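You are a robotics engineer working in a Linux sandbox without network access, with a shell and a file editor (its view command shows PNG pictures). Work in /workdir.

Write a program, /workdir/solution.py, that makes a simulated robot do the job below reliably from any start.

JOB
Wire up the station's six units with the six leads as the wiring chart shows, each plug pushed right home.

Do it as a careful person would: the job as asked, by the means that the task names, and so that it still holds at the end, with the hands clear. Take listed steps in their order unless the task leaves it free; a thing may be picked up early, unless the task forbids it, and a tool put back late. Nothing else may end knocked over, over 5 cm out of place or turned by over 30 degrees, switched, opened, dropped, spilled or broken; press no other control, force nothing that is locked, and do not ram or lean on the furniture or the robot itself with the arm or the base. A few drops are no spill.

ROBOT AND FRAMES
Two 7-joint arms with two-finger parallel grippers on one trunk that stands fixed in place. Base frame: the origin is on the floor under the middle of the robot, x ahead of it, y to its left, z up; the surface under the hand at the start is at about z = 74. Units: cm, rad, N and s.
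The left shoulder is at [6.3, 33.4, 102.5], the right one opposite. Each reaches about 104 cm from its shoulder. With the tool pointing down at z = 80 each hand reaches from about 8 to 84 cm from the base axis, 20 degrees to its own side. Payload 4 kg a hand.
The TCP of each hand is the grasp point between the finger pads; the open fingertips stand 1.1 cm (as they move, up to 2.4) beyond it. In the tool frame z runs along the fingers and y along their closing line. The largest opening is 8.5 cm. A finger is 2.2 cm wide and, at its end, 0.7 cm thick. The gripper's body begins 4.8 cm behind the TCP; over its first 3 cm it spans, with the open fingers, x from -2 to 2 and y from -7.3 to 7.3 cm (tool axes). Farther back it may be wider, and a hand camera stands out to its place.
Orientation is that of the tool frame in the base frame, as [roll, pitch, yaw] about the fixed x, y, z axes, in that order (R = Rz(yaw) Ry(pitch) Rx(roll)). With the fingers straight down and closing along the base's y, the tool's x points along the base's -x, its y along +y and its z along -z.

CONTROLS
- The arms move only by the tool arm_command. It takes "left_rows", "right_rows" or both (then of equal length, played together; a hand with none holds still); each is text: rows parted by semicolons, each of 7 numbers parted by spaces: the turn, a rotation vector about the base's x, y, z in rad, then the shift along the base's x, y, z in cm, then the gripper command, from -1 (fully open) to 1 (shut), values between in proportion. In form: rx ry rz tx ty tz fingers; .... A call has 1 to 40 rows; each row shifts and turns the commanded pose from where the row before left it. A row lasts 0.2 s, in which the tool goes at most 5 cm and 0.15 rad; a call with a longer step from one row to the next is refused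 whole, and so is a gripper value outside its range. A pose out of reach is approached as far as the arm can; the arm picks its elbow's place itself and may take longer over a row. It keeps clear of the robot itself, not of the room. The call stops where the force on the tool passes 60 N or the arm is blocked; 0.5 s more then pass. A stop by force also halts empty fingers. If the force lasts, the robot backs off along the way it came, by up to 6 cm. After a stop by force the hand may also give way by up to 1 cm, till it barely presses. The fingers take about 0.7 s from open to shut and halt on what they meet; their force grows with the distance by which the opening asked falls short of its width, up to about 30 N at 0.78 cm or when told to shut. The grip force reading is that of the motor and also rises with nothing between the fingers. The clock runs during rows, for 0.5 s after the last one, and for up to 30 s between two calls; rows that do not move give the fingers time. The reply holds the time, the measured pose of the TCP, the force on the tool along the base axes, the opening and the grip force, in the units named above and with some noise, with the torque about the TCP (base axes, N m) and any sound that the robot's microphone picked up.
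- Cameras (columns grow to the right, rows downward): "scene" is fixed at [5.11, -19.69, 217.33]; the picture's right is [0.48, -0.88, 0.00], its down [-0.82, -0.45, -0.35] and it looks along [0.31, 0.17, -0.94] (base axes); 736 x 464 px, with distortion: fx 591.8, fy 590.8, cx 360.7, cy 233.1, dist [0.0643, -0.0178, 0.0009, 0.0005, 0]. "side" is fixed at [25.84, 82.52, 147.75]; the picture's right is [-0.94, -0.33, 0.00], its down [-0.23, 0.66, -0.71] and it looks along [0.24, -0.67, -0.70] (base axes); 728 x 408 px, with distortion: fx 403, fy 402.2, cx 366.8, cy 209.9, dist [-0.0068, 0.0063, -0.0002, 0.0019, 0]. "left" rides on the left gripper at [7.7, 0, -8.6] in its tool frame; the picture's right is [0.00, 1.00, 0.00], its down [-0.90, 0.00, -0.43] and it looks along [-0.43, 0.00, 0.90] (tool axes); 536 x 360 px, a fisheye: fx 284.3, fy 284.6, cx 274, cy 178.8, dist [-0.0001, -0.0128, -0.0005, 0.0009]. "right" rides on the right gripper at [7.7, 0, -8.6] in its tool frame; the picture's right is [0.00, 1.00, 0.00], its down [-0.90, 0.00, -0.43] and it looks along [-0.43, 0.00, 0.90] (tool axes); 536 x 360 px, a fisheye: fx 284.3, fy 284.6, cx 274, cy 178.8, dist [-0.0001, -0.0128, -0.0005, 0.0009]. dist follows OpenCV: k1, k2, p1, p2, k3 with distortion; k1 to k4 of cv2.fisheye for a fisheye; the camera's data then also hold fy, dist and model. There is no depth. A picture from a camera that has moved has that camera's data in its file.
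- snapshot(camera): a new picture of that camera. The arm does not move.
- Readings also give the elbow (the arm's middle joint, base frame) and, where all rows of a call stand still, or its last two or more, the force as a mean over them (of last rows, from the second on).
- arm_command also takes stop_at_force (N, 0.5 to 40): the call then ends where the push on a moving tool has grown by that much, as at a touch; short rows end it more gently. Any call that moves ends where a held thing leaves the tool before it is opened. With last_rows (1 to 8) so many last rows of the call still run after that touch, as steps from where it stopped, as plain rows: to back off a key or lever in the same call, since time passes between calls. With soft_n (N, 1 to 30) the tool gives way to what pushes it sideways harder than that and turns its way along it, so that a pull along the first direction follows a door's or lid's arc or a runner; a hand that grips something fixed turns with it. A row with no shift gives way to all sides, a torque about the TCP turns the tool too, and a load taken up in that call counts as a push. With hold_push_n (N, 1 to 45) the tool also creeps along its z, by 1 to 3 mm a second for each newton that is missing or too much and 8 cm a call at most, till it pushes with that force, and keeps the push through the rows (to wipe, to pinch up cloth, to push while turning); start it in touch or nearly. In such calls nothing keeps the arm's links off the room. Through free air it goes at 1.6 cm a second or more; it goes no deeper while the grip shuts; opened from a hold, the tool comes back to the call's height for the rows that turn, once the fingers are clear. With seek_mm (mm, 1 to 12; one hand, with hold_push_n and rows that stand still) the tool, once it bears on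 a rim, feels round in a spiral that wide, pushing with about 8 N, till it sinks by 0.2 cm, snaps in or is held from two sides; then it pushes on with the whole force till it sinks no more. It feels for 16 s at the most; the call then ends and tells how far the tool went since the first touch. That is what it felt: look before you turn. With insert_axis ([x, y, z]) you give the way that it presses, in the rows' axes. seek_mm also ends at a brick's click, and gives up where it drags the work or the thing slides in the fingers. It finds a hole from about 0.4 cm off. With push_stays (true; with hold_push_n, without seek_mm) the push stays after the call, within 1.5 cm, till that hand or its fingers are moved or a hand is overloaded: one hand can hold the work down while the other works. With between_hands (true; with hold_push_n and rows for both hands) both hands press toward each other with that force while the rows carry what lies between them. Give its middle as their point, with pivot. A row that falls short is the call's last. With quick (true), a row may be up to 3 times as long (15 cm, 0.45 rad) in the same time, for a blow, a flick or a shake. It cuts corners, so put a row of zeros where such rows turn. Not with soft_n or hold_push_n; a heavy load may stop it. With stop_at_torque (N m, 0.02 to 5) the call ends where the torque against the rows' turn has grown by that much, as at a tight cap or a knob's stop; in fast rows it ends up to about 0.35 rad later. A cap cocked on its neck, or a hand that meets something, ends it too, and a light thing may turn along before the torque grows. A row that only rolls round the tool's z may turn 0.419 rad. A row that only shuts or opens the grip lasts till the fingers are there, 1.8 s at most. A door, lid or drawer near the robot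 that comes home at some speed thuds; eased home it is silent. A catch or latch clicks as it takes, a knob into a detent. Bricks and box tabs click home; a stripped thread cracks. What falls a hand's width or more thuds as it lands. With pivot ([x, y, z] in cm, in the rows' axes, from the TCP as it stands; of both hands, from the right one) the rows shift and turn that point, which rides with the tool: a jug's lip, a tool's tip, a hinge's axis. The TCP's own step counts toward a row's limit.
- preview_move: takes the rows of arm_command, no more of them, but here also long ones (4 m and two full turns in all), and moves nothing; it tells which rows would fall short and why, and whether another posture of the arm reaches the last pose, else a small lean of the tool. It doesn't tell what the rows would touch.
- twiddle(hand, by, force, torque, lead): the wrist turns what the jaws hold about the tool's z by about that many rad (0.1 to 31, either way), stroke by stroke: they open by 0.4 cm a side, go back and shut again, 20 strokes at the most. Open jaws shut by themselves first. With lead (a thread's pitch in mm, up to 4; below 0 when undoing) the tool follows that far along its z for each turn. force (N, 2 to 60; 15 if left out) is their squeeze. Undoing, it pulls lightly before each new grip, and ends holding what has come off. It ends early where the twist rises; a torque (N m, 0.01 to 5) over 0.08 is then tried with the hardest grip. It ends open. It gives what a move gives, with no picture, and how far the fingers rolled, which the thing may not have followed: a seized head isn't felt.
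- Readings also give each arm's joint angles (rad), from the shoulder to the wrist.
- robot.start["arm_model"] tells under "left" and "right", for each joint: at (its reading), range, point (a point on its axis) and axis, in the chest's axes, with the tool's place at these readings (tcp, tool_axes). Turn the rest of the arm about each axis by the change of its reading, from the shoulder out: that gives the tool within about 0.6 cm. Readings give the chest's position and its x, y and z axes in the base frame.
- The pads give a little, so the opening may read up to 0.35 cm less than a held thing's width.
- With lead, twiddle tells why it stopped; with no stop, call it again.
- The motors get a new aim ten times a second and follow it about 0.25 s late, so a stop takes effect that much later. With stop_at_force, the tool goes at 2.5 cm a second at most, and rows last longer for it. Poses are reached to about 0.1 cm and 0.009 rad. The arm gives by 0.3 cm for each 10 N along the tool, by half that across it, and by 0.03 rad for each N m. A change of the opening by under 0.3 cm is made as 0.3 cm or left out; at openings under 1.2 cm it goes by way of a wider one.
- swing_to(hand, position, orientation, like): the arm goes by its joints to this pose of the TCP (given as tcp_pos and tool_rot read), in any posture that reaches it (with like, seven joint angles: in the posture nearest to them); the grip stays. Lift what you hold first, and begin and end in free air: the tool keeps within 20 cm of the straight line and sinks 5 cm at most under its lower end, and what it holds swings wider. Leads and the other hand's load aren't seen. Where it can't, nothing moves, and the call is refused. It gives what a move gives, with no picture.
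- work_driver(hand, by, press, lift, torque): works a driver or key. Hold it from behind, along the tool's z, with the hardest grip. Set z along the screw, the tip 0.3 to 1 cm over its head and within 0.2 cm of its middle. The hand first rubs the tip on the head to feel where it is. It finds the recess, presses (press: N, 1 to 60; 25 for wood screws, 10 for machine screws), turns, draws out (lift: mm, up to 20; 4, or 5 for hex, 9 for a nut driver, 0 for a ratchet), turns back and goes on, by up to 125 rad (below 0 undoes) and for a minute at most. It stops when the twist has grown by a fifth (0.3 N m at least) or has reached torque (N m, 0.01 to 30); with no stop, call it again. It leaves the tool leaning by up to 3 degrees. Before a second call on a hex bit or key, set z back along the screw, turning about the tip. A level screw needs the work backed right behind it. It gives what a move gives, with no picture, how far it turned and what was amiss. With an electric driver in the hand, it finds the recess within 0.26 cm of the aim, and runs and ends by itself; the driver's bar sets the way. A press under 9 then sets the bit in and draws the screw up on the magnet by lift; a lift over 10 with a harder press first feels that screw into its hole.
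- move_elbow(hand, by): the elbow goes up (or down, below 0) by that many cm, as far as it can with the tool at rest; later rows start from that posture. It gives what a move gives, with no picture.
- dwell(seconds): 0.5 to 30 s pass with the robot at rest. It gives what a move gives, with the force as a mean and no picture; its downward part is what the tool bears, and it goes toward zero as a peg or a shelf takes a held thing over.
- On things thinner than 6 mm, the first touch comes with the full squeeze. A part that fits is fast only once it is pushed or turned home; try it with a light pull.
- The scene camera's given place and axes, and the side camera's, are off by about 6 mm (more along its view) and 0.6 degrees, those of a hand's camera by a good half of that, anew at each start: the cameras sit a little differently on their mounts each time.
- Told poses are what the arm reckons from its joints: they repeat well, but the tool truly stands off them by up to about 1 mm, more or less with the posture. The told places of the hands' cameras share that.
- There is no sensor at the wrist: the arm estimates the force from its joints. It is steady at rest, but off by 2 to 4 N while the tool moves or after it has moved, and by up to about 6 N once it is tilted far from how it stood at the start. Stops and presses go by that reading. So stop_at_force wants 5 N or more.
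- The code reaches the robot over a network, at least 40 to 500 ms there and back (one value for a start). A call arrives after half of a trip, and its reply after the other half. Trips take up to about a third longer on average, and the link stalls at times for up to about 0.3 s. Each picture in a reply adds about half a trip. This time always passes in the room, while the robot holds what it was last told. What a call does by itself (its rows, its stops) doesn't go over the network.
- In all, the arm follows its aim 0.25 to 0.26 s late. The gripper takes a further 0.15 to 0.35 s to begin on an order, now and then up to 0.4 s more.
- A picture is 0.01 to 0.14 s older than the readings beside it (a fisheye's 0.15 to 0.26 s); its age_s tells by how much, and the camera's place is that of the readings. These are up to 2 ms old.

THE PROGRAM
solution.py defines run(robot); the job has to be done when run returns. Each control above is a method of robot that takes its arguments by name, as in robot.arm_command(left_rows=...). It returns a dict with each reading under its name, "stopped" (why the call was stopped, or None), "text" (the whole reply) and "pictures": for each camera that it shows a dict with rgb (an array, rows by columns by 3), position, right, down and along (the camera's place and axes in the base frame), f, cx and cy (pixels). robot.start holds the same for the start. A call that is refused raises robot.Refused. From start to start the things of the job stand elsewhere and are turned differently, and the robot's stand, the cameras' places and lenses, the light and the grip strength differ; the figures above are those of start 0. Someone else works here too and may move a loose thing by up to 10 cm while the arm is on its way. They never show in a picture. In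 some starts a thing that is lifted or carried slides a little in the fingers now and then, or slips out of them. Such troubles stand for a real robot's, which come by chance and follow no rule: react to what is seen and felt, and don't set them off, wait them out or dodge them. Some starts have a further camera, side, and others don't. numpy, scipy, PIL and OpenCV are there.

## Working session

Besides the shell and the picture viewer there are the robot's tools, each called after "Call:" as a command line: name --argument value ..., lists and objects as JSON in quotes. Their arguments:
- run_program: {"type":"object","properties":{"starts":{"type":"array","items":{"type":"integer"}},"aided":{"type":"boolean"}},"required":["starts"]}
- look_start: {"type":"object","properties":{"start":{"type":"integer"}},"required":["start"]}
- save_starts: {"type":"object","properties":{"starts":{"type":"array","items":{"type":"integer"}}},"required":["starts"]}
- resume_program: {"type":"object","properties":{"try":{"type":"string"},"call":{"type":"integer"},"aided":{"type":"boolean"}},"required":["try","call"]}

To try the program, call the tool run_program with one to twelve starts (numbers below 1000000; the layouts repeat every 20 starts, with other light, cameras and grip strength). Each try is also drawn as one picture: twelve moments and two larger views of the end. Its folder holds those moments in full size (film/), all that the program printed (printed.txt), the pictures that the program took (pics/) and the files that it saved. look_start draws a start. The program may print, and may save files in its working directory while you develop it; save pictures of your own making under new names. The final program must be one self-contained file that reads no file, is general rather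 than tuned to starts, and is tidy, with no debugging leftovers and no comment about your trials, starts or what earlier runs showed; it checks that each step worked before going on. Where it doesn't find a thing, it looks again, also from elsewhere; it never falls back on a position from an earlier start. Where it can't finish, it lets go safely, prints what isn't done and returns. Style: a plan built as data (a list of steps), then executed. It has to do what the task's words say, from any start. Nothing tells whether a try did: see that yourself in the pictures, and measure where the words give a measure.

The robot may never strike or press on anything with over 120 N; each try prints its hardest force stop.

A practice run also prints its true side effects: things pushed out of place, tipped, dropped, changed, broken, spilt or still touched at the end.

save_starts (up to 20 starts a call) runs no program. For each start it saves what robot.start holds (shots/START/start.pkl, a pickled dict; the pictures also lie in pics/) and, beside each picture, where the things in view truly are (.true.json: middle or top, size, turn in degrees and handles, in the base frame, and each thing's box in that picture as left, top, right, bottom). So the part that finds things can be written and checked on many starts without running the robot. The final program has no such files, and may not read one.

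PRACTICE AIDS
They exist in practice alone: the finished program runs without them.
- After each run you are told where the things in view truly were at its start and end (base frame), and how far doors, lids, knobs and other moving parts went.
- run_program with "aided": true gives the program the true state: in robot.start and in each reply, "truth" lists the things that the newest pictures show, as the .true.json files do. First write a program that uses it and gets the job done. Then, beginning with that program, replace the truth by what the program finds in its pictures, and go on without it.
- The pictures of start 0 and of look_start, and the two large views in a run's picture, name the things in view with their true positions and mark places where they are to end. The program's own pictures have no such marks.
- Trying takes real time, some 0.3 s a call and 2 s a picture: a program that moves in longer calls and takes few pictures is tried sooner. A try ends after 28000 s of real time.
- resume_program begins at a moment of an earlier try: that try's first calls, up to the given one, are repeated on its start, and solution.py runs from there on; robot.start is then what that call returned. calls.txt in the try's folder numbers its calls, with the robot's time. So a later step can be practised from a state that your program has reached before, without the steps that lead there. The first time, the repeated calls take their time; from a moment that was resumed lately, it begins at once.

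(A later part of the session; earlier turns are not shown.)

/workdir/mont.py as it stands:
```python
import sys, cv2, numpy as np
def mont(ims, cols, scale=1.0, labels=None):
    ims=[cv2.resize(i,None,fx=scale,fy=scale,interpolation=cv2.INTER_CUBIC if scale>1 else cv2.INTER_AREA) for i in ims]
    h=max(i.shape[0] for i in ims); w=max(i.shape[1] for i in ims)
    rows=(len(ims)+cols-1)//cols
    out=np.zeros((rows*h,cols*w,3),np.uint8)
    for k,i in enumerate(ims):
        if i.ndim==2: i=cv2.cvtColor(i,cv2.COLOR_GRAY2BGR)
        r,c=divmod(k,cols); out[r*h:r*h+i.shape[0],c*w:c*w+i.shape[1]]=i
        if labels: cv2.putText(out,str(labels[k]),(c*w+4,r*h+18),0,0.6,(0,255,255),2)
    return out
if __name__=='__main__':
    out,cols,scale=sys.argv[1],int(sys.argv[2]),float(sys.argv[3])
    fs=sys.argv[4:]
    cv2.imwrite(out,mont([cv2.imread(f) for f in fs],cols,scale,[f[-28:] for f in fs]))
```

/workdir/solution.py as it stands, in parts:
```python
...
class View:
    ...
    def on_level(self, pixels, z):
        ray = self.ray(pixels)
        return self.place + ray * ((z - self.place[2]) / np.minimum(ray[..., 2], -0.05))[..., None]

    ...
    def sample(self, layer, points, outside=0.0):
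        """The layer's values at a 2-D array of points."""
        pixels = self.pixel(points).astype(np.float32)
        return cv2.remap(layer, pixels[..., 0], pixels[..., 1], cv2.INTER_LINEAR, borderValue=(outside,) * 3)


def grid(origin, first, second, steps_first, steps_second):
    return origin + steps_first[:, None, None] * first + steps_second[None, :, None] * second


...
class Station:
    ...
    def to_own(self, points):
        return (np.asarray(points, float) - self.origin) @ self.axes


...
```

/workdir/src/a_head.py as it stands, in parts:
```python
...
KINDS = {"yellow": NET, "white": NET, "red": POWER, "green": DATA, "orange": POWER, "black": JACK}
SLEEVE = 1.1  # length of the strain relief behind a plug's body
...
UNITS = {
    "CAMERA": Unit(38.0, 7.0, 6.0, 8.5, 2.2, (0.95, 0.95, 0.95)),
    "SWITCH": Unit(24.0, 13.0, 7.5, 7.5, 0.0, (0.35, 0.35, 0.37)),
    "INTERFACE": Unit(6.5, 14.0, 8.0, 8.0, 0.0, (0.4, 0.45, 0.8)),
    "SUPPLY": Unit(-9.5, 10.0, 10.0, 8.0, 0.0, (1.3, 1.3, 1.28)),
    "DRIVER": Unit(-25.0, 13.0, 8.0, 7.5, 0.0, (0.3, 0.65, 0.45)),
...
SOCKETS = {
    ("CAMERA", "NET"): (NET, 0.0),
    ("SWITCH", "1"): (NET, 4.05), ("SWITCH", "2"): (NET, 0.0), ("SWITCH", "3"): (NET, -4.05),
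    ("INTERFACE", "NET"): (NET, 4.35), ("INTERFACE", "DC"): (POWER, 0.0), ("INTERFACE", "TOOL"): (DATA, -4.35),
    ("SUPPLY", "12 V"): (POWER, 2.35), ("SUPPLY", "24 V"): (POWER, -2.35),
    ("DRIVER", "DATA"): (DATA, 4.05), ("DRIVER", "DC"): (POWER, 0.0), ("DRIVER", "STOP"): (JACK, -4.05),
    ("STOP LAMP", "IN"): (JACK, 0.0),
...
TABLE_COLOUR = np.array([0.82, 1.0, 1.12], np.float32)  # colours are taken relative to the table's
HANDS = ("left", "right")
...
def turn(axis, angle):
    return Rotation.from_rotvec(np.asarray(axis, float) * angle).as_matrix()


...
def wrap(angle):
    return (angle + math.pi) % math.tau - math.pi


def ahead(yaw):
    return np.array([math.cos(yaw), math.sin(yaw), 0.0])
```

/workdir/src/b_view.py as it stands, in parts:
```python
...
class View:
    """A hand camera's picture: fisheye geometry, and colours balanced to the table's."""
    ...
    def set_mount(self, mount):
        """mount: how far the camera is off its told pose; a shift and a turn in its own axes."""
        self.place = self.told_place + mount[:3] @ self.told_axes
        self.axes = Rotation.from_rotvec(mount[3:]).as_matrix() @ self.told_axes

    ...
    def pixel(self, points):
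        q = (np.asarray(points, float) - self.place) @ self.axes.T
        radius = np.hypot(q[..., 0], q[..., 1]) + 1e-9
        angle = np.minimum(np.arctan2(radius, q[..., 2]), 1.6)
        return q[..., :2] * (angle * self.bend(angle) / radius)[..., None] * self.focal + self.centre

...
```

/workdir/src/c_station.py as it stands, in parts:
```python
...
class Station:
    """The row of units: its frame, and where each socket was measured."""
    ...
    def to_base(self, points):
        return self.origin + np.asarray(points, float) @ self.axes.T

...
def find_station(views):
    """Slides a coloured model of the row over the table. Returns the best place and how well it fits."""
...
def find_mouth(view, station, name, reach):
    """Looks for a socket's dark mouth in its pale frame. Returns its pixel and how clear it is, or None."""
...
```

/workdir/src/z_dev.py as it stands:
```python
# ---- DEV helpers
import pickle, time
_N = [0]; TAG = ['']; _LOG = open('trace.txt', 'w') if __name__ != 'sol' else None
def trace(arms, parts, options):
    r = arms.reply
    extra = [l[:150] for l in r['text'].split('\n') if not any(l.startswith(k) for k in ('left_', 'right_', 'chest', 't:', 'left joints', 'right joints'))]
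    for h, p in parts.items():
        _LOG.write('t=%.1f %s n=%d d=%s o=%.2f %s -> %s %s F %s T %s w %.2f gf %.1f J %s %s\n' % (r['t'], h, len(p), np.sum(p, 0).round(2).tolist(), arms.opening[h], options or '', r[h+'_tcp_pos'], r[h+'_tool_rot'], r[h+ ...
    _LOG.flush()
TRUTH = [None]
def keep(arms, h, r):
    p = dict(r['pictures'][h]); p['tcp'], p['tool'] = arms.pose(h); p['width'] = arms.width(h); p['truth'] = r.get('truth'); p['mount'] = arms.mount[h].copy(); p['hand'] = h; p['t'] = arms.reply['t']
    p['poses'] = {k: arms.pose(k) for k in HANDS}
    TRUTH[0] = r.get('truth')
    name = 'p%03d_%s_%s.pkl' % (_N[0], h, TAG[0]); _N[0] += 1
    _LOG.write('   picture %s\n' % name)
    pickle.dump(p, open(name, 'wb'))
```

```bash
cd /workdir; grep -v picture runs/004_start0/trace.txt | grep -v "n=1 " | cut -c1-520 | sed -n 5,14p
cat > sol.py <<'E'
import glob
__name__='sol'
for _f in sorted(glob.glob('/workdir/src/*.py')): exec(compile(open(_f).read(),_f,'exec'))
def load(f, mount=None):
    p=pickle.load(open(f,'rb')); v=View(p, p['mount'] if mount is None else mount); v.p=p; return v
np.set_printoptions(precision=3,suppress=True,linewidth=200)
from mont import mont
E
cat > t6.py <<'E'
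exec(open('sol.py').read())
names=list(SOCKETS)
allres=[]
for s in [0,6,11,13]:
    d=f'runs/004_start{s}'
    sv=pickle.load(open(f'shots/{s}/start.pkl','rb'))
    t0=time.time(); st,q=find_station([View(sv['pictures'][h]) for h in HANDS]); print(time.time()-t0)
    views=[load(f) for f in sorted(glob.glob(d+'/p*cal.pkl'))]
    for it,reach in enumerate([1.5,.4]):
        obs=[]
        for v in views:
            for k,n in enumerate(names):
                if np.linalg.norm(st.sockets[n]-v.place)>33: continue
                r=find_mouth(v,st,n,reach)
                if r: obs.append((v,k,r[0],r[1]))
        nom=np.array([[0,UNITS[n[0]].y+SOCKETS[n][1],4] for n in names])
        def unpack(p):
            S=Station(*p[:4]); return S, S.to_base(nom+p[16:].reshape(-1,3))
        def res(p):
            S,pts=unpack(p)
            for v in views: v.set_mount(p[4:10] if v.p['hand']=='left' else p[10:16])
            r=np.concatenate([v.pixel(pts[k])-uv for v,k,uv,q in obs])/.5
            return np.concatenate([r,p[4:16]/np.tile([.4,.4,.4,.007,.007,.007],2),(p[16:].reshape(-1,3)/[.05,.3,.05]).ravel()])
        p0=np.concatenate([st.origin[:2],[st.yaw,74],np.zeros(12+39)])
        o=least_squares(res,p0,loss='soft_l1'); r=res(o.x)
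        st,pts=unpack(o.x); st.sockets=dict(zip(names,pts))
    print(s,len(obs),'rms px',np.std(r[:2*len(obs)])*.5,np.median(abs(r[:2*len(obs)]))*.5,o.x[:4]); print(' L',o.x[4:10],' R',o.x[10:16]); print(' dy',o.x[16:].reshape(-1,3)[:,1].round(2)); print(' dz',o.x[16:].reshape(-1,3)[:,2].round(2)); print(' n',np.bincount([k for v,k,_,_ in obs]), np.round(np.percentile([q for *_,q in obs],[5,50]),2))
    C=np.linalg.inv(o.jac.T@o.jac); print(' sd',np.sqrt(np.diag(C))[:10])
    pickle.dump(o.x,open(d+'/cal.pk','wb'))
    for v in views:
        rr=np.array([v.pixel(pts[k])-uv for w,k,uv,q in obs if w is v]); print('   ',v.p['hand'][0],len(rr),rr.mean(0).round(2),rr.std(0).round(2),end=';')
    print()
E
python3 t6.py
```

```text
t=8.7 left n=5 d=[0.01, 0.05, -0.6, -0.49, -2.84, 2.2] o=8.50  -> [51.13, 26.96, 90.16] [3.14, 0.55, 2.55] F [-2.1, -0.4, 0.7] T [0.03, -0.22, 0.01] w 8.53 gf 0.2 J [-0.6, 0.4, -0.6, 2.2, -0.4, 0.2, -2.1] []
t=8.7 right n=5 d=[0.01, 0.05, -0.6, -0.5, 0.16, 2.2] o=8.50  -> [51.26, -11.08, 90.16] [3.138, 0.548, 2.544] F [-0.4, -0.9, -0.2] T [0.1, 0.02, -0.06] w 8.53 gf 0.1 J [1.1, 0.6, 0.4, 1.8, 0.5, 0.7, 1.5] []
t=14.1 left n=10 d=[0.0, 0.0, 1.2, 0.08, -20.32, 0.0] o=8.50  -> [51.19, 10.24, 90.11] [-3.14, 0.548, -2.752] F [-0.8, -0.2, 1.7] T [0.01, -0.1, 0.04] w 8.53 gf 0.1 J [1.5, 1.5, 2.1, 1.9, -1.4, 1.5, -3.1] ['left hand out of reach, approached as far as the arm can: row 9 (row 9: joint 7 at its end (1 is at the shoulder); short by 1.6 cm and 0.105 rad)']
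t=14.1 right n=10 d=[-0.0, 0.0, 1.2, 0.1, -24.32, 0.0] o=8.50  -> [51.33, -32.97, 90.17] [-3.14, 0.553, -2.658] F [1.6, -0.2, -0.1] T [0.16, 0.18, 0.17] w 8.53 gf 0.0 J [-1.0, 0.6, -1.1, 2.2, 0.9, 0.3, 3.0] ['left hand out of reach, approached as far as the arm can: row 9 (row 9: joint 7 at its end (1 is at the shoulder); short by 1.6 cm and 0.105 rad)']
t=16.9 left n=4 d=[0.01, -0.05, -0.38, 0.53, -8.46, -2.19] o=8.50  -> [51.65, 1.84, 87.96] [3.138, 0.599, -3.134] F [-0.6, 1.2, 2.5] T [-0.15, 0.12, -0.1] w 8.53 gf 0.0 J [1.6, 1.6, 2.0, 1.9, -1.6, 1.4, -2.8] []
t=16.9 right n=4 d=[0.01, -0.05, -0.48, 0.54, -2.25, -2.25] o=8.50  -> [51.9, -35.13, 87.98] [3.134, 0.6, -3.136] F [1.7, -0.7, -0.3] T [0.18, 0.26, -0.02] w 8.53 gf 0.1 J [-0.0, 0.4, 0.1, 2.3, 0.6, -0.2, 2.7] []
t=22.0 left n=4 d=[0.0, -0.3, 0.0, -5.55, 12.98, -1.06] o=8.50  -> [48.87, 8.29, 87.46] [-3.14, 0.754, -3.137] F [-0.3, -0.2, 1.2] T [0.01, -0.07, -0.06] w 8.53 gf 0.1 J [1.3, 0.6, 0.6, 2.2, -1.1, -0.3, -2.9] ['right hand out of reach, approached as far as the arm can: row 2 (row 2: joint 4, 7 at its end (1 is at the shoulder); short by 0.7 cm and 0.017 rad)']
t=22.0 right n=4 d=[0.0, -0.3, 0.0, -5.56, 13.98, -1.06] o=8.50  -> [49.47, -28.91, 87.43] [-3.138, 0.733, -3.134] F [1.0, -1.1, -0.2] T [0.19, 0.11, 0.16] w 8.53 gf 0.0 J [0.3, 0.4, 0.2, 2.5, -0.1, -0.5, 3.1] ['right hand out of reach, approached as far as the arm can: row 2 (row 2: joint 4, 7 at its end (1 is at the shoulder); short by 0.7 cm and 0.017 rad)']
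t=25.9 left n=7 d=[-0.0, 0.85, -0.0, -7.96, 15.42, 13.22] o=8.50  -> [40.89, 23.78, 100.7] [-3.141, -0.099, -3.138] F [-1.2, -1.1, -1.6] T [0.24, -0.22, 0.04] w 8.53 gf 0.0 J [1.2, 0.5, 1.4, 1.7, -0.5, 1.4, -2.8] []
t=25.9 right n=7 d=[0.0, 0.83, -0.01, -8.35, 2.62, 13.25] o=8.50  -> [41.11, -26.26, 100.77] [3.136, -0.098, -3.14] F [0.3, -0.5, 0.6] T [0.1, -0.02, -0.04] w 8.53 gf 0.1 J [0.4, 0.2, 0.3, 1.7, -0.1, 1.3, 3.1] []
0.34131693840026855
0 78 rms px 0.16452994319177006 0.10898995032000869 [56.827 -1.427 -0.002 74.07 ]
 L [ 0.479 -0.016 -0.141  0.003 -0.002 -0.006]  R [ 0.293 -0.084  0.487 -0.004  0.003 -0.001]
 dy [ 0.01 -0.07 -0.03  0.02 -0.09 -0.03  0.01 -0.06  0.05 -0.03  0.03  0.09  0.08]
 dz [ 0.   -0.   -0.   -0.01 -0.01 -0.01 -0.02 -0.01 -0.    0.    0.01  0.02  0.03]
 n [3 6 6 6 7 7 5 7 8 7 6 6 4] [0.96 0.98]
 sd [0.026 0.09  0.001 0.081 0.055 0.113 0.045 0.003 0.002 0.001]
    l 6 [ 0.26 -0.11] [0.05 0.09];    r 6 [-0.14  0.02] [0.09 0.05];    l 6 [-0.12 -0.18] [0.05 0.04];    r 8 [0.02 0.26] [0.03 0.16];    l 5 [-0.04  0.08] [0.02 0.03];    r 7 [-0.02 -0.01] [0.11 0.07];    l 7 [0.02 0.31] [0.09 0.04];    r 5 [-0.16 -0.34] [0.03 0.06];    l 9 [ 0.06 -0.1 ] [0.11 0.11];    r 5 [ 0.13 -0.03] [0.01 0.05];    l 8 [-0.15  0.04] [0.04 0.04];    r 6 [ 0.14 -0.03] [0.03 0.05];
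0.3442347049713135
6 75 rms px 0.18490737369417348 0.11794478485120408 [ 51.775 -21.496   0.001  74.298]
 L [ 0.264  0.258  0.036  0.003 -0.     0.003]  R [-0.329 -0.042 -0.277  0.004  0.002  0.006]
 dy [ 0.   -0.03  0.02  0.08 -0.02  0.03  0.08 -0.03  0.05 -0.08 -0.04 -0.01 -0.07]
 dz [ 0.02  0.01  0.01  0.   -0.01 -0.01 -0.01 -0.02 -0.02 -0.01 -0.    0.01  0.03]
 n [3 5 6 6 7 7 5 7 7 7 6 5 4] [0.94 0.97]
 sd [0.026 0.089 0.001 0.084 0.052 0.116 0.046 0.003 0.002 0.001]
    l 6 [ 0.1  -0.14] [0.06 0.06];    r 6 [-0.    0.04] [0.16 0.11];    l 6 [-0.08 -0.25] [0.04 0.03];    r 8 [ 0.07 -0.02] [0.06 0.07];    l 5 [0.01 0.13] [0.02 0.12];    r 6 [-0.37  0.29] [0.19 0.05];    l 6 [-0.24  0.28] [0.09 0.09];    r 4 [-0.06 -0.06] [0.12 0.08];    l 9 [0.04 0.03] [0.14 0.13];    r 5 [ 0.   -0.03] [0.09 0.05];    l 8 [0.1 0. ] [0.07 0.07];    r 6 [ 0.27 -0.21] [0.14 0.06];
0.26776909828186035
11 75 rms px 0.23446786253018112 0.13820714389649424 [ 71.775 -16.504   0.002  74.169]
 L [ 0.199  0.166 -0.241  0.009 -0.003  0.005]  R [-0.12  -0.018  0.011  0.003 -0.004 -0.01 ]
 dy [ 0.05 -0.01  0.02  0.07 -0.05 -0.01  0.03 -0.07  0.03 -0.07 -0.02  0.03 -0.02]
 dz [-0.02 -0.   -0.    0.    0.01  0.01  0.01  0.01  0.01  0.   -0.01 -0.01 -0.02]
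 n [3 5 6 6 7 7 6 6 6 7 6 6 4] [0.92 0.97]
 sd [0.024 0.088 0.001 0.069 0.057 0.097 0.047 0.003 0.002 0.001]
    l 6 [0.42 0.54] [0.15 0.15];    r 6 [-0.14 -0.15] [0.06 0.03];    l 6 [-0.18  0.07] [0.13 0.08];    r 8 [ 0.03 -0.17] [0.06 0.06];    l 5 [-0.21  0.1 ] [0.08 0.02];    r 7 [ 0.05 -0.05] [0.09 0.11];    l 6 [-0.07 -0.11] [0.24 0.18];    r 4 [0.02 0.04] [0.06 0.02];    l 9 [-0.04 -0.11] [0.22 0.21];    r 5 [-0.1   0.09] [0.07 0.04];    l 6 [ 0.11 -0.34] [0.09 0.05];    r 7 [0.12 0.33] [0.19 0.1 ];
0.28481054306030273
13 75 rms px 0.19266881866657562 0.10444612811602383 [71.721 -1.454 -0.    74.112]
 L [-0.038 -0.22   0.105  0.003  0.005 -0.001]  R [ 0.499  0.322  0.028  0.     0.    -0.007]
 dy [-0.02 -0.07 -0.02  0.03 -0.06 -0.01  0.04 -0.05  0.06 -0.04  0.02  0.07  0.05]
 dz [-0.   -0.   -0.01 -0.01 -0.    0.01  0.   -0.   -0.01 -0.   -0.    0.01  0.02]
 n [4 5 6 6 7 7 6 6 6 7 6 5 4] [0.91 0.97]
 sd [0.024 0.09  0.001 0.061 0.055 0.09  0.039 0.003 0.002 0.001]
    l 6 [-0.13 -0.01] [0.11 0.06];    r 6 [-0.06 -0.09] [0.08 0.06];    l 6 [ 0.14 -0.01] [0.07 0.03];    r 8 [-0.18 -0.01] [0.04 0.04];    l 5 [-0.15  0.16] [0.07 0.04];    r 6 [0.02 0.18] [0.07 0.14];    l 6 [0.05 0.47] [0.08 0.11];    r 4 [-0.26 -0.3 ] [0.06 0.08];    l 9 [ 0.03 -0.2 ] [0.05 0.12];    r 5 [0.15 0.04] [0.05 0.04];    l 7 [-0.01 -0.18] [0.08 0.03];    r 7 [0.35 0.08] [0.18 0.05];
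```

```bash
cd /workdir
sed -i 's/(NET, 4.05)/(NET, 4.0)/; s/(NET, -4.05)/(NET, -4.0)/; s/(NET, 4.35)/(NET, 4.3)/; s/(DATA, -4.35)/(DATA, -4.3)/; s/(POWER, 2.35)/(POWER, 2.3)/; s/(POWER, -2.35)/(POWER, -2.3)/; s/(DATA, 4.05)/(DATA, 4.0)/; s/(JACK, -4.05)/(JACK, -4.0)/' src/a_head.py
cat > src/e_plugs.py <<'E'
# ---------------------------------------------------------------- finding plugs

# Hue (degrees) and strength of each lead's colour, as it differs from the table's.
HUES = {"yellow": (14, 1.2), "orange": (-5, 1.25), "red": (-21, 1.0), "green": (84, 0.48), "white": (-2, 0.44)}


class Layers:
    """For each lead, how much of each pixel it covers; and which pixels show the table top at all."""

    def __init__(self, view, station, tool, opening):
        image = cv2.GaussianBlur(view.image, (0, 0), 0.6)
        light = image.sum(-1) / TABLE_COLOUR.sum()
        red, green, blue = np.moveaxis(image - light[..., None] * TABLE_COLOUR, -1, 0)
        warm, lush = red - blue, green - (red + blue) / 2
        hue, strength = np.degrees(np.arctan2(lush, warm)), np.hypot(warm, lush) / (light + 0.05)
        lit = light > 0.3
        cores = {"green": (hue > 50) & (hue < 130) & (strength > 0.27) & lit,
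                 "yellow": (hue > 5) & (hue < 35) & (strength > 0.55) & lit,
                 "orange": (hue > -13) & (hue <= 5) & (strength > 0.55) & lit,
                 "red": (hue > -45) & (hue <= -13) & (strength > 0.55) & (light > 0.2)}
        coloured = ndimage.binary_dilation(np.any(list(cores.values()), 0), iterations=2)
        bare = (strength < 0.12) & (light > 0.35)
        ground = cv2.GaussianBlur(np.where(bare, light, 0), (0, 0), 12) + 1e-3
        ground /= cv2.GaussianBlur(bare.astype(np.float32), (0, 0), 12) + 1e-3
        cores["white"] = (warm > 0.2 * ground) & (light > 1.08 * ground) & ~coloured
        cores["black"] = (light < 0.52 * ground) & (strength > 0.08) & ~coloured
        gaps = np.array([ndimage.distance_transform_edt(~ndimage.binary_opening(core, np.ones((1, 2))))
                         for core in cores.values()])
        self.owner = np.where(gaps.min(0) <= 3.5, gaps.argmin(0), -1)
        self.index = {colour: index for index, colour in enumerate(cores)}
        self.cover = {}
        for colour, index in self.index.items():
            if colour == "black":
                cover = (0.78 - light / ground) / 0.42
            else:
                angle, full = HUES[colour]
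                cover = (warm * math.cos(math.radians(angle)) + lush * math.sin(math.radians(angle))) / (full * ground)
            self.cover[colour] = np.where(self.owner == index, np.clip(cover, 0, 1.2), 0).astype(np.float32)
        self.open = open_view(view, station, tool, opening)
        self.anything = np.max(list(self.cover.values()), 0)
        self.view, self.light, self.warm, self.ground = view, light, warm, ground


def corners(low, high):
    return np.array([(x, y, z) for x in (low[0], high[0]) for y in (low[1], high[1]) for z in (low[2], high[2])])


def edge_points(box, count=6):
    """Points along the edges of a box that is given by its eight corners."""
    return np.concatenate([np.linspace(box[i], box[i | bit], count) for i in range(8) for bit in (1, 2, 4)
                           if not i & bit])


def unit_boxes():
    """The units and what stands on them, as (low, high) corners in the station's frame."""
    boxes = []
    for unit in UNITS.values():
        boxes.append(((0, unit.y - unit.width / 2, 0), (unit.depth, unit.y + unit.width / 2, unit.height)))
        if unit.knob:
            boxes.append(((2.0, unit.y - 1.5, unit.height), (5.5, unit.y + 1.5, unit.height + unit.knob)))
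    return np.array(boxes, float)


def fingertip(opening):
    """How far the fingertips stand beyond the TCP; they swing on a linkage."""
    return math.sqrt(5.72 ** 2 - (opening / 2 - 0.53) ** 2) - 3.27


def finger_boxes(opening):
    """The fingers and their linkage, as (low, high) corners in the tool's frame."""
    half, tip = opening / 2, fingertip(opening)
    one = [((-1.1, half, tip - 1.9), (1.1, half + 0.8, tip)),
           ((-1.1, half, tip - 3.8), (1.1, half + 1.4, tip - 1.9)),
           ((-1.95, half, tip - 6.0), (1.95, half + 1.6, tip - 3.8)),
           ((-1.4, half, tip - 6.0), (1.4, half + 3.2, tip - 4.3)),
           ((-1.95, 0.6, -7.5), (1.95, half + 1.6, tip - 6.0))]
    return np.array(one + [((a[0], -b[1], a[2]), (b[0], -a[1], b[2])) for a, b in one])


def open_view(view, station, tool, opening):
    """The pixels in which the table is hidden neither by a unit nor by the hand's own fingers."""
    hidden = np.zeros(view.size[::-1], np.uint8)
    place, axes = tool
    solids = [station.to_base(corners(*box)) for box in unit_boxes()]
    solids += [place + corners(*box) @ axes.T for box in finger_boxes(opening)]
    for solid in solids:
        points = edge_points(solid)
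        points = points[(points - view.place) @ view.axes[2] > 0]
        if len(points) > 2:
            cv2.fillConvexPoly(hidden, cv2.convexHull(view.pixel(points).round().astype(np.int32)), 1)
    pixels = np.stack(np.meshgrid(*map(np.arange, view.size)), -1)
    spots = station.to_own(view.on_level(pixels, station.origin[2]))
    inside = (spots[..., 0] < 14) & (np.linalg.norm(pixels - view.centre, axis=-1) < 1.02 * view.focal[0])
    return inside & ~ndimage.binary_dilation(hidden, iterations=2) & (pixels[..., 1] < view.size[1] - 25)


class Plug(namedtuple("Plug", "colour place yaw pitch roll score")):
    """A plug's pose: the middle of its body, and where its nose points."""

    @property
    def kind(self):
        return KINDS[self.colour]

    @property
    def axes(self):
        return turn(Z, self.yaw) @ turn(Y, -self.pitch) @ turn(X, self.roll)


def plug_parts(kind):
    """The corners of a plug's body, sleeve and nose, in its own frame (x toward the nose)."""
    angles = np.arange(12) * math.tau / 12
    circle = np.stack([np.cos(angles), np.sin(angles)], 1) * 0.505
    section = circle if kind.round else np.array([(-0.5, -0.5), (-0.5, 0.5), (0.5, 0.5), (0.5, -0.5)])

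    def prism(*slices):
        return np.array([(x, y, z) for x, shape in slices for y, z in shape])

    half, body, nose = kind.length / 2, section * (kind.width, kind.height), section * kind.nose[1:]
    return (prism((-half, body), (half, body)), prism((-half, circle * 0.8), (-half - SLEEVE, circle * 0.6)),
            prism((half, nose), (half + kind.nose[0], nose)))


def outside_by(outline, pixels):
    """How far each pixel lies outside the convex hull of the outline's points (below 0: inside)."""
    hull = outline[cv2.convexHull(outline.astype(np.float32), returnPoints=False)[:, 0]]
    sides = np.roll(hull, -1, 0) - hull
    normals = np.stack([sides[:, 1], -sides[:, 0]], 1) / (np.linalg.norm(sides, axis=1, keepdims=True) + 1e-9)
    return (pixels @ normals.T - (hull * normals).sum(1)).max(1)


class Patch:
    """The pixels round a plug in one picture, to which its silhouette is fitted."""

    def __init__(self, layers, plug, margin):
        self.view, self.parts, self.white = layers.view, plug_parts(plug.kind), plug.colour == "white"
        outlines = self.outlines(plug)
        reach = margin * self.view.focal[0] / np.linalg.norm(plug.place - self.view.place) + 2
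        every = np.concatenate(outlines)
        low = np.clip(every.min(0) - reach, 0, self.view.size).astype(int)
        high = np.clip(every.max(0) + reach, 0, self.view.size).astype(int)
        pixels = np.stack(np.meshgrid(*map(np.arange, low, high)), -1).reshape(-1, 2)
        rear, middle = self.view.pixel([plug.place - plug.axes[:, 0] * (plug.kind.length / 2 + SLEEVE - 0.2), plug.place])
        pixels = pixels[(outside_by(every, pixels) < reach) & ((pixels - rear) @ (middle - rear) > 0)]
        owner = layers.owner[pixels[:, 1], pixels[:, 0]]
        foreign = (owner != layers.index[plug.colour]) & (layers.anything[pixels[:, 1], pixels[:, 0]] > 0.25)
        usable = layers.open[pixels[:, 1], pixels[:, 0]] & ~foreign
        if self.white:
            usable &= (outside_by(outlines[2], pixels) > 1.5) | (outside_by(outlines[0], pixels) < 0.5)
        self.share = usable.mean() if len(usable) else 0.0
        self.pixels = pixels[usable]
        self.seen = layers.cover[plug.colour][self.pixels[:, 1], self.pixels[:, 0]]
        inner = self.seen[self.drawn(plug) > 0.9]
        self.level = np.percentile(inner, 60) if len(inner) > 5 else 0.0
        self.seen = np.clip(self.seen / max(self.level, 0.5) * 1.5 - 0.2, 0, 1)

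    def outlines(self, plug):
        axes = plug.axes
        return [self.view.pixel(plug.place + part @ axes.T) for part in self.parts]

    def drawn(self, plug):
        body, sleeve, _ = self.outlines(plug)
        gap = np.minimum(outside_by(body, self.pixels), outside_by(sleeve, self.pixels))
        return 0.5 - 0.5 * np.tanh(gap / 1.2)

    def overlap(self, plug):
        drawn = self.drawn(plug)
        return np.minimum(drawn, self.seen).sum() / (np.maximum(drawn, self.seen).sum() + 1e-6)


def fit_plug(plug, pictures, free=(0, 1, 3), margins=(0.9, 0.5)):
    """Moves a plug until its silhouette fits the pictures. free: which of x, y, z, yaw, pitch, roll may change."""
    free, slack = list(free), np.array([3.0, 3.0, 0.5, 1.0, 0.2, 0.3])[list(free)]
    first = np.array([*plug.place, plug.yaw, plug.pitch, plug.roll])

    def posed(change):
        pose = first.copy()
        pose[free] += change
        return plug._replace(place=pose[:3], yaw=wrap(pose[3]), pitch=pose[4], roll=pose[5])

    change, patches = np.zeros(len(free)), []
    for margin in margins:
        patches = [Patch(layers, posed(change), margin) for layers in pictures]
        patches = [patch for patch in patches if patch.share > 0.4 and len(patch.pixels) > 60]
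        if not patches:
            return plug._replace(score=0.0)

        def misfit(values):
            return np.concatenate([patch.drawn(posed(values)) - patch.seen for patch in patches] + [values / slack])

        change = least_squares(misfit, change, x_scale=slack, max_nfev=15, xtol=1e-3, ftol=1e-3).x
    return posed(change)._replace(score=min(patch.overlap(posed(change)) for patch in patches))


def cord_behind(layers, plug):
    """How surely a cord leaves the plug at its rear end (0 to 1)."""
    end = plug.place - ahead(plug.yaw) * (plug.kind.length / 2 + SLEEVE)
    fan = np.array([[end - ahead(plug.yaw + angle) * distance for angle in np.linspace(-0.9, 0.9, 25)]
                    for distance in (0.5, 1.0, 1.5, 2.0, 2.5)])
    return np.clip(2.5 * layers.view.sample(layers.cover[plug.colour], fan).max(1), 0, 1).mean()


def find_plugs(layers, station, colour):
    """The plugs of one lead that lie on the table in this picture, the clearest first."""
    kind, step = KINDS[colour], 0.15
    points = grid(station.to_base([0, 0, kind.height / 2]), station.axes[:, 0], station.axes[:, 1],
                  np.arange(-36, 14, step), np.arange(-70, 70, step))
    near = np.linalg.norm(points - layers.view.place, axis=-1) < 55
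    cover = layers.view.sample(layers.cover[colour] * layers.open, points) * near
    smooth = cv2.GaussianBlur(np.minimum(cover, 0.8), (0, 0), 0.55 / step)
    peaks = np.argwhere((smooth == ndimage.maximum_filter(smooth, round(3 / step))) & (smooth > 0.3))
    found = []
    for i, j in sorted(peaks, key=lambda peak: -smooth[tuple(peak)])[:12]:
        window = np.s_[max(i - 16, 0):i + 17, max(j - 16, 0):j + 17]
        weights = np.maximum(smooth[window] - 0.7 * smooth[i, j], 0).ravel()
        spots = points[window].reshape(-1, 3)
        axis = np.linalg.eigh(np.cov(spots[:, :2].T, aweights=weights))[1][:, 1]
        middle, yaw = np.average(spots, 0, weights), math.atan2(axis[1], axis[0])
        trials = [fit_plug(Plug(colour, middle + 0.2 * ahead(way), way, 0.0, 0.0, 0.0), [layers])
                  for way in (yaw, wrap(yaw + math.pi))]
        best = max(trials, key=lambda plug: plug.score + 0.3 * cord_behind(layers, plug))
        if best.score > 0.6 and all(np.linalg.norm(best.place - other.place) > 1.5 for other in found):
            found.append(best)
    return sorted(found, key=lambda plug: -plug.score)


E
cat > t7.py <<'E'
exec(open('sol.py').read())
import json
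rows=pickle.load(open('rows.pkl','rb'))
def draw(im,v,pl,sc=1,col=(255,0,255)):
    for part in plug_parts(pl.kind):
        o=v.pixel(pl.place+part@pl.axes.T); cv2.polylines(im,[(cv2.convexHull(((o+.5)*sc-.5).astype(np.float32))*16).astype(np.int32)],True,col,1,cv2.LINE_AA,4)
ims=[]
for s in [0,6,11,13]:
    d=f'runs/004_start{s}'; x=pickle.load(open(d+'/cal.pk','rb')); st=Station(*x[:3],74)
    for f in sorted(glob.glob(d+'/p*survey.pkl')):
        v=load(f, x[4:10] if 'left' in f else x[10:16]); t0=time.time()
        L=Layers(v,st,(v.p['tcp'],v.p['tool']),v.p['width']); t1=time.time()
        im=v.p['rgb'][...,::-1].copy(); im[~L.open]//=2; im=cv2.resize(im,None,fx=1.7,fy=1.7)
        out=[]
        for c in KINDS:
            for pl in find_plugs(L,st,c):
                draw(im,v,pl,1.7)
                T=[t for t in v.p['truth'] if t['name']==c+' plug' and np.linalg.norm(np.array(t['centre'])-pl.place)<3]
                if T:
                    e=pl.axes.T@(np.array(T[0]['centre'])-pl.place); out.append('%s %.2f e(%.2f %.2f %.0f)'%(c[:3],pl.score,e[0],e[1],np.degrees(wrap(np.radians(T[0]['yaw']+90)-pl.yaw))))
                else: out.append('%s %.2f @%s %.0f'%(c[:3].upper(),pl.score,st.to_own(pl.place)[:2].round(),np.degrees(pl.yaw)))
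        print(s,f[-16:-10],'%.1f %.1f'%(t1-t0,time.time()-t1),'; '.join(out)); ims.append(im[::-1,::-1])
cv2.imwrite('v/a.png',mont(ims[:6],2))
E
python3 t7.py
```

```text
0 _left_ 0.1 0.6 yel 0.85 e(0.15 -0.13 1); yel 0.82 e(0.02 0.26 4); whi 0.84 e(0.07 0.28 2); whi 0.79 e(-0.23 -0.14 -6); red 0.88 e(-0.03 -0.15 0); red 0.88 e(-0.08 0.28 1); gre 0.79 e(0.61 0.01 -2); ora 0.84 e(0.28 0.06 -0); BLA 0.77 @[-11.  -1.] 70
0 right_ 0.1 0.5 whi 0.74 e(0.39 -0.09 0); gre 0.84 e(-0.17 0.03 2); gre 0.83 e(0.05 -0.12 -2); ora 0.89 e(0.11 -0.00 0); ora 0.88 e(-0.09 0.05 -0); BLA 0.81 @[-21. -32.] -110; BLA 0.79 @[-11.  -2.] 71
6 _left_ 0.1 0.8 yel 0.84 e(0.13 0.23 2); whi 0.86 e(-0.34 0.12 1); whi 0.85 e(-0.51 -0.05 0); red 0.90 e(-0.11 -0.06 -1); red 0.89 e(-0.08 0.07 0); gre 0.79 e(0.93 0.04 -3); ora 0.88 e(0.31 0.26 -0)
6 right_ 0.1 0.5 yel 0.77 e(0.73 -0.37 3); whi 0.89 e(-0.09 -0.01 0); gre 0.83 e(-0.50 -0.30 -2); gre 0.83 e(0.08 0.23 0); ora 0.91 e(-0.14 -0.21 -0); ora 0.91 e(-0.13 0.20 -1); BLA 0.81 @[-24.  -5.] 96; BLA 0.79 @[-21. -37.] -84
11 _left_ 0.1 0.5 yel 0.85 e(0.04 -0.22 -4); yel 0.83 e(-0.12 0.25 3); whi 0.84 e(-0.30 -0.26 -4); whi 0.84 e(-0.15 0.26 3); red 0.90 e(-0.06 0.01 -1); red 0.89 e(0.00 -0.08 -0); gre 0.78 e(0.45 0.32 -1); ora 0.87 e(0.50 0.18 -2); BLA 0.76 @[-23.  -3.] 105
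11 right_ 0.1 0.4 yel 0.78 e(0.93 -0.18 2); whi 0.82 e(0.35 -0.11 -1); red 0.82 e(0.66 -0.07 0); gre 0.83 e(-0.10 -0.18 -1); gre 0.82 e(-0.15 0.26 3); ora 0.88 e(-0.05 -0.16 0); ora 0.88 e(-0.05 0.09 -1); BLA 0.79 @[-23.  -3.] 106; BLA 0.78 @[-14. -34.] -77
13 _left_ 0.1 0.5 yel 0.85 e(-0.14 0.13 4); yel 0.83 e(0.15 -0.09 -1); whi 0.87 e(-0.06 -0.09 -2); whi 0.83 e(-0.35 0.11 1); red 0.90 e(0.02 0.02 0); red 0.89 e(0.05 -0.02 0); gre 0.78 e(0.37 0.16 -2); ora 0.87 e(0.43 0.08 -1); BLA 0.76 @[-26.   1.] 99
13 right_ 0.1 0.5 whi 0.78 e(0.44 0.01 0); gre 0.82 e(-0.00 -0.15 -3); gre 0.81 e(-0.06 -0.01 2); ora 0.89 e(0.01 0.01 0); ora 0.89 e(-0.10 0.00 -0); BLA 0.81 @[-22. -31.] -82; BLA 0.80 @[-27.   1.] 99
```

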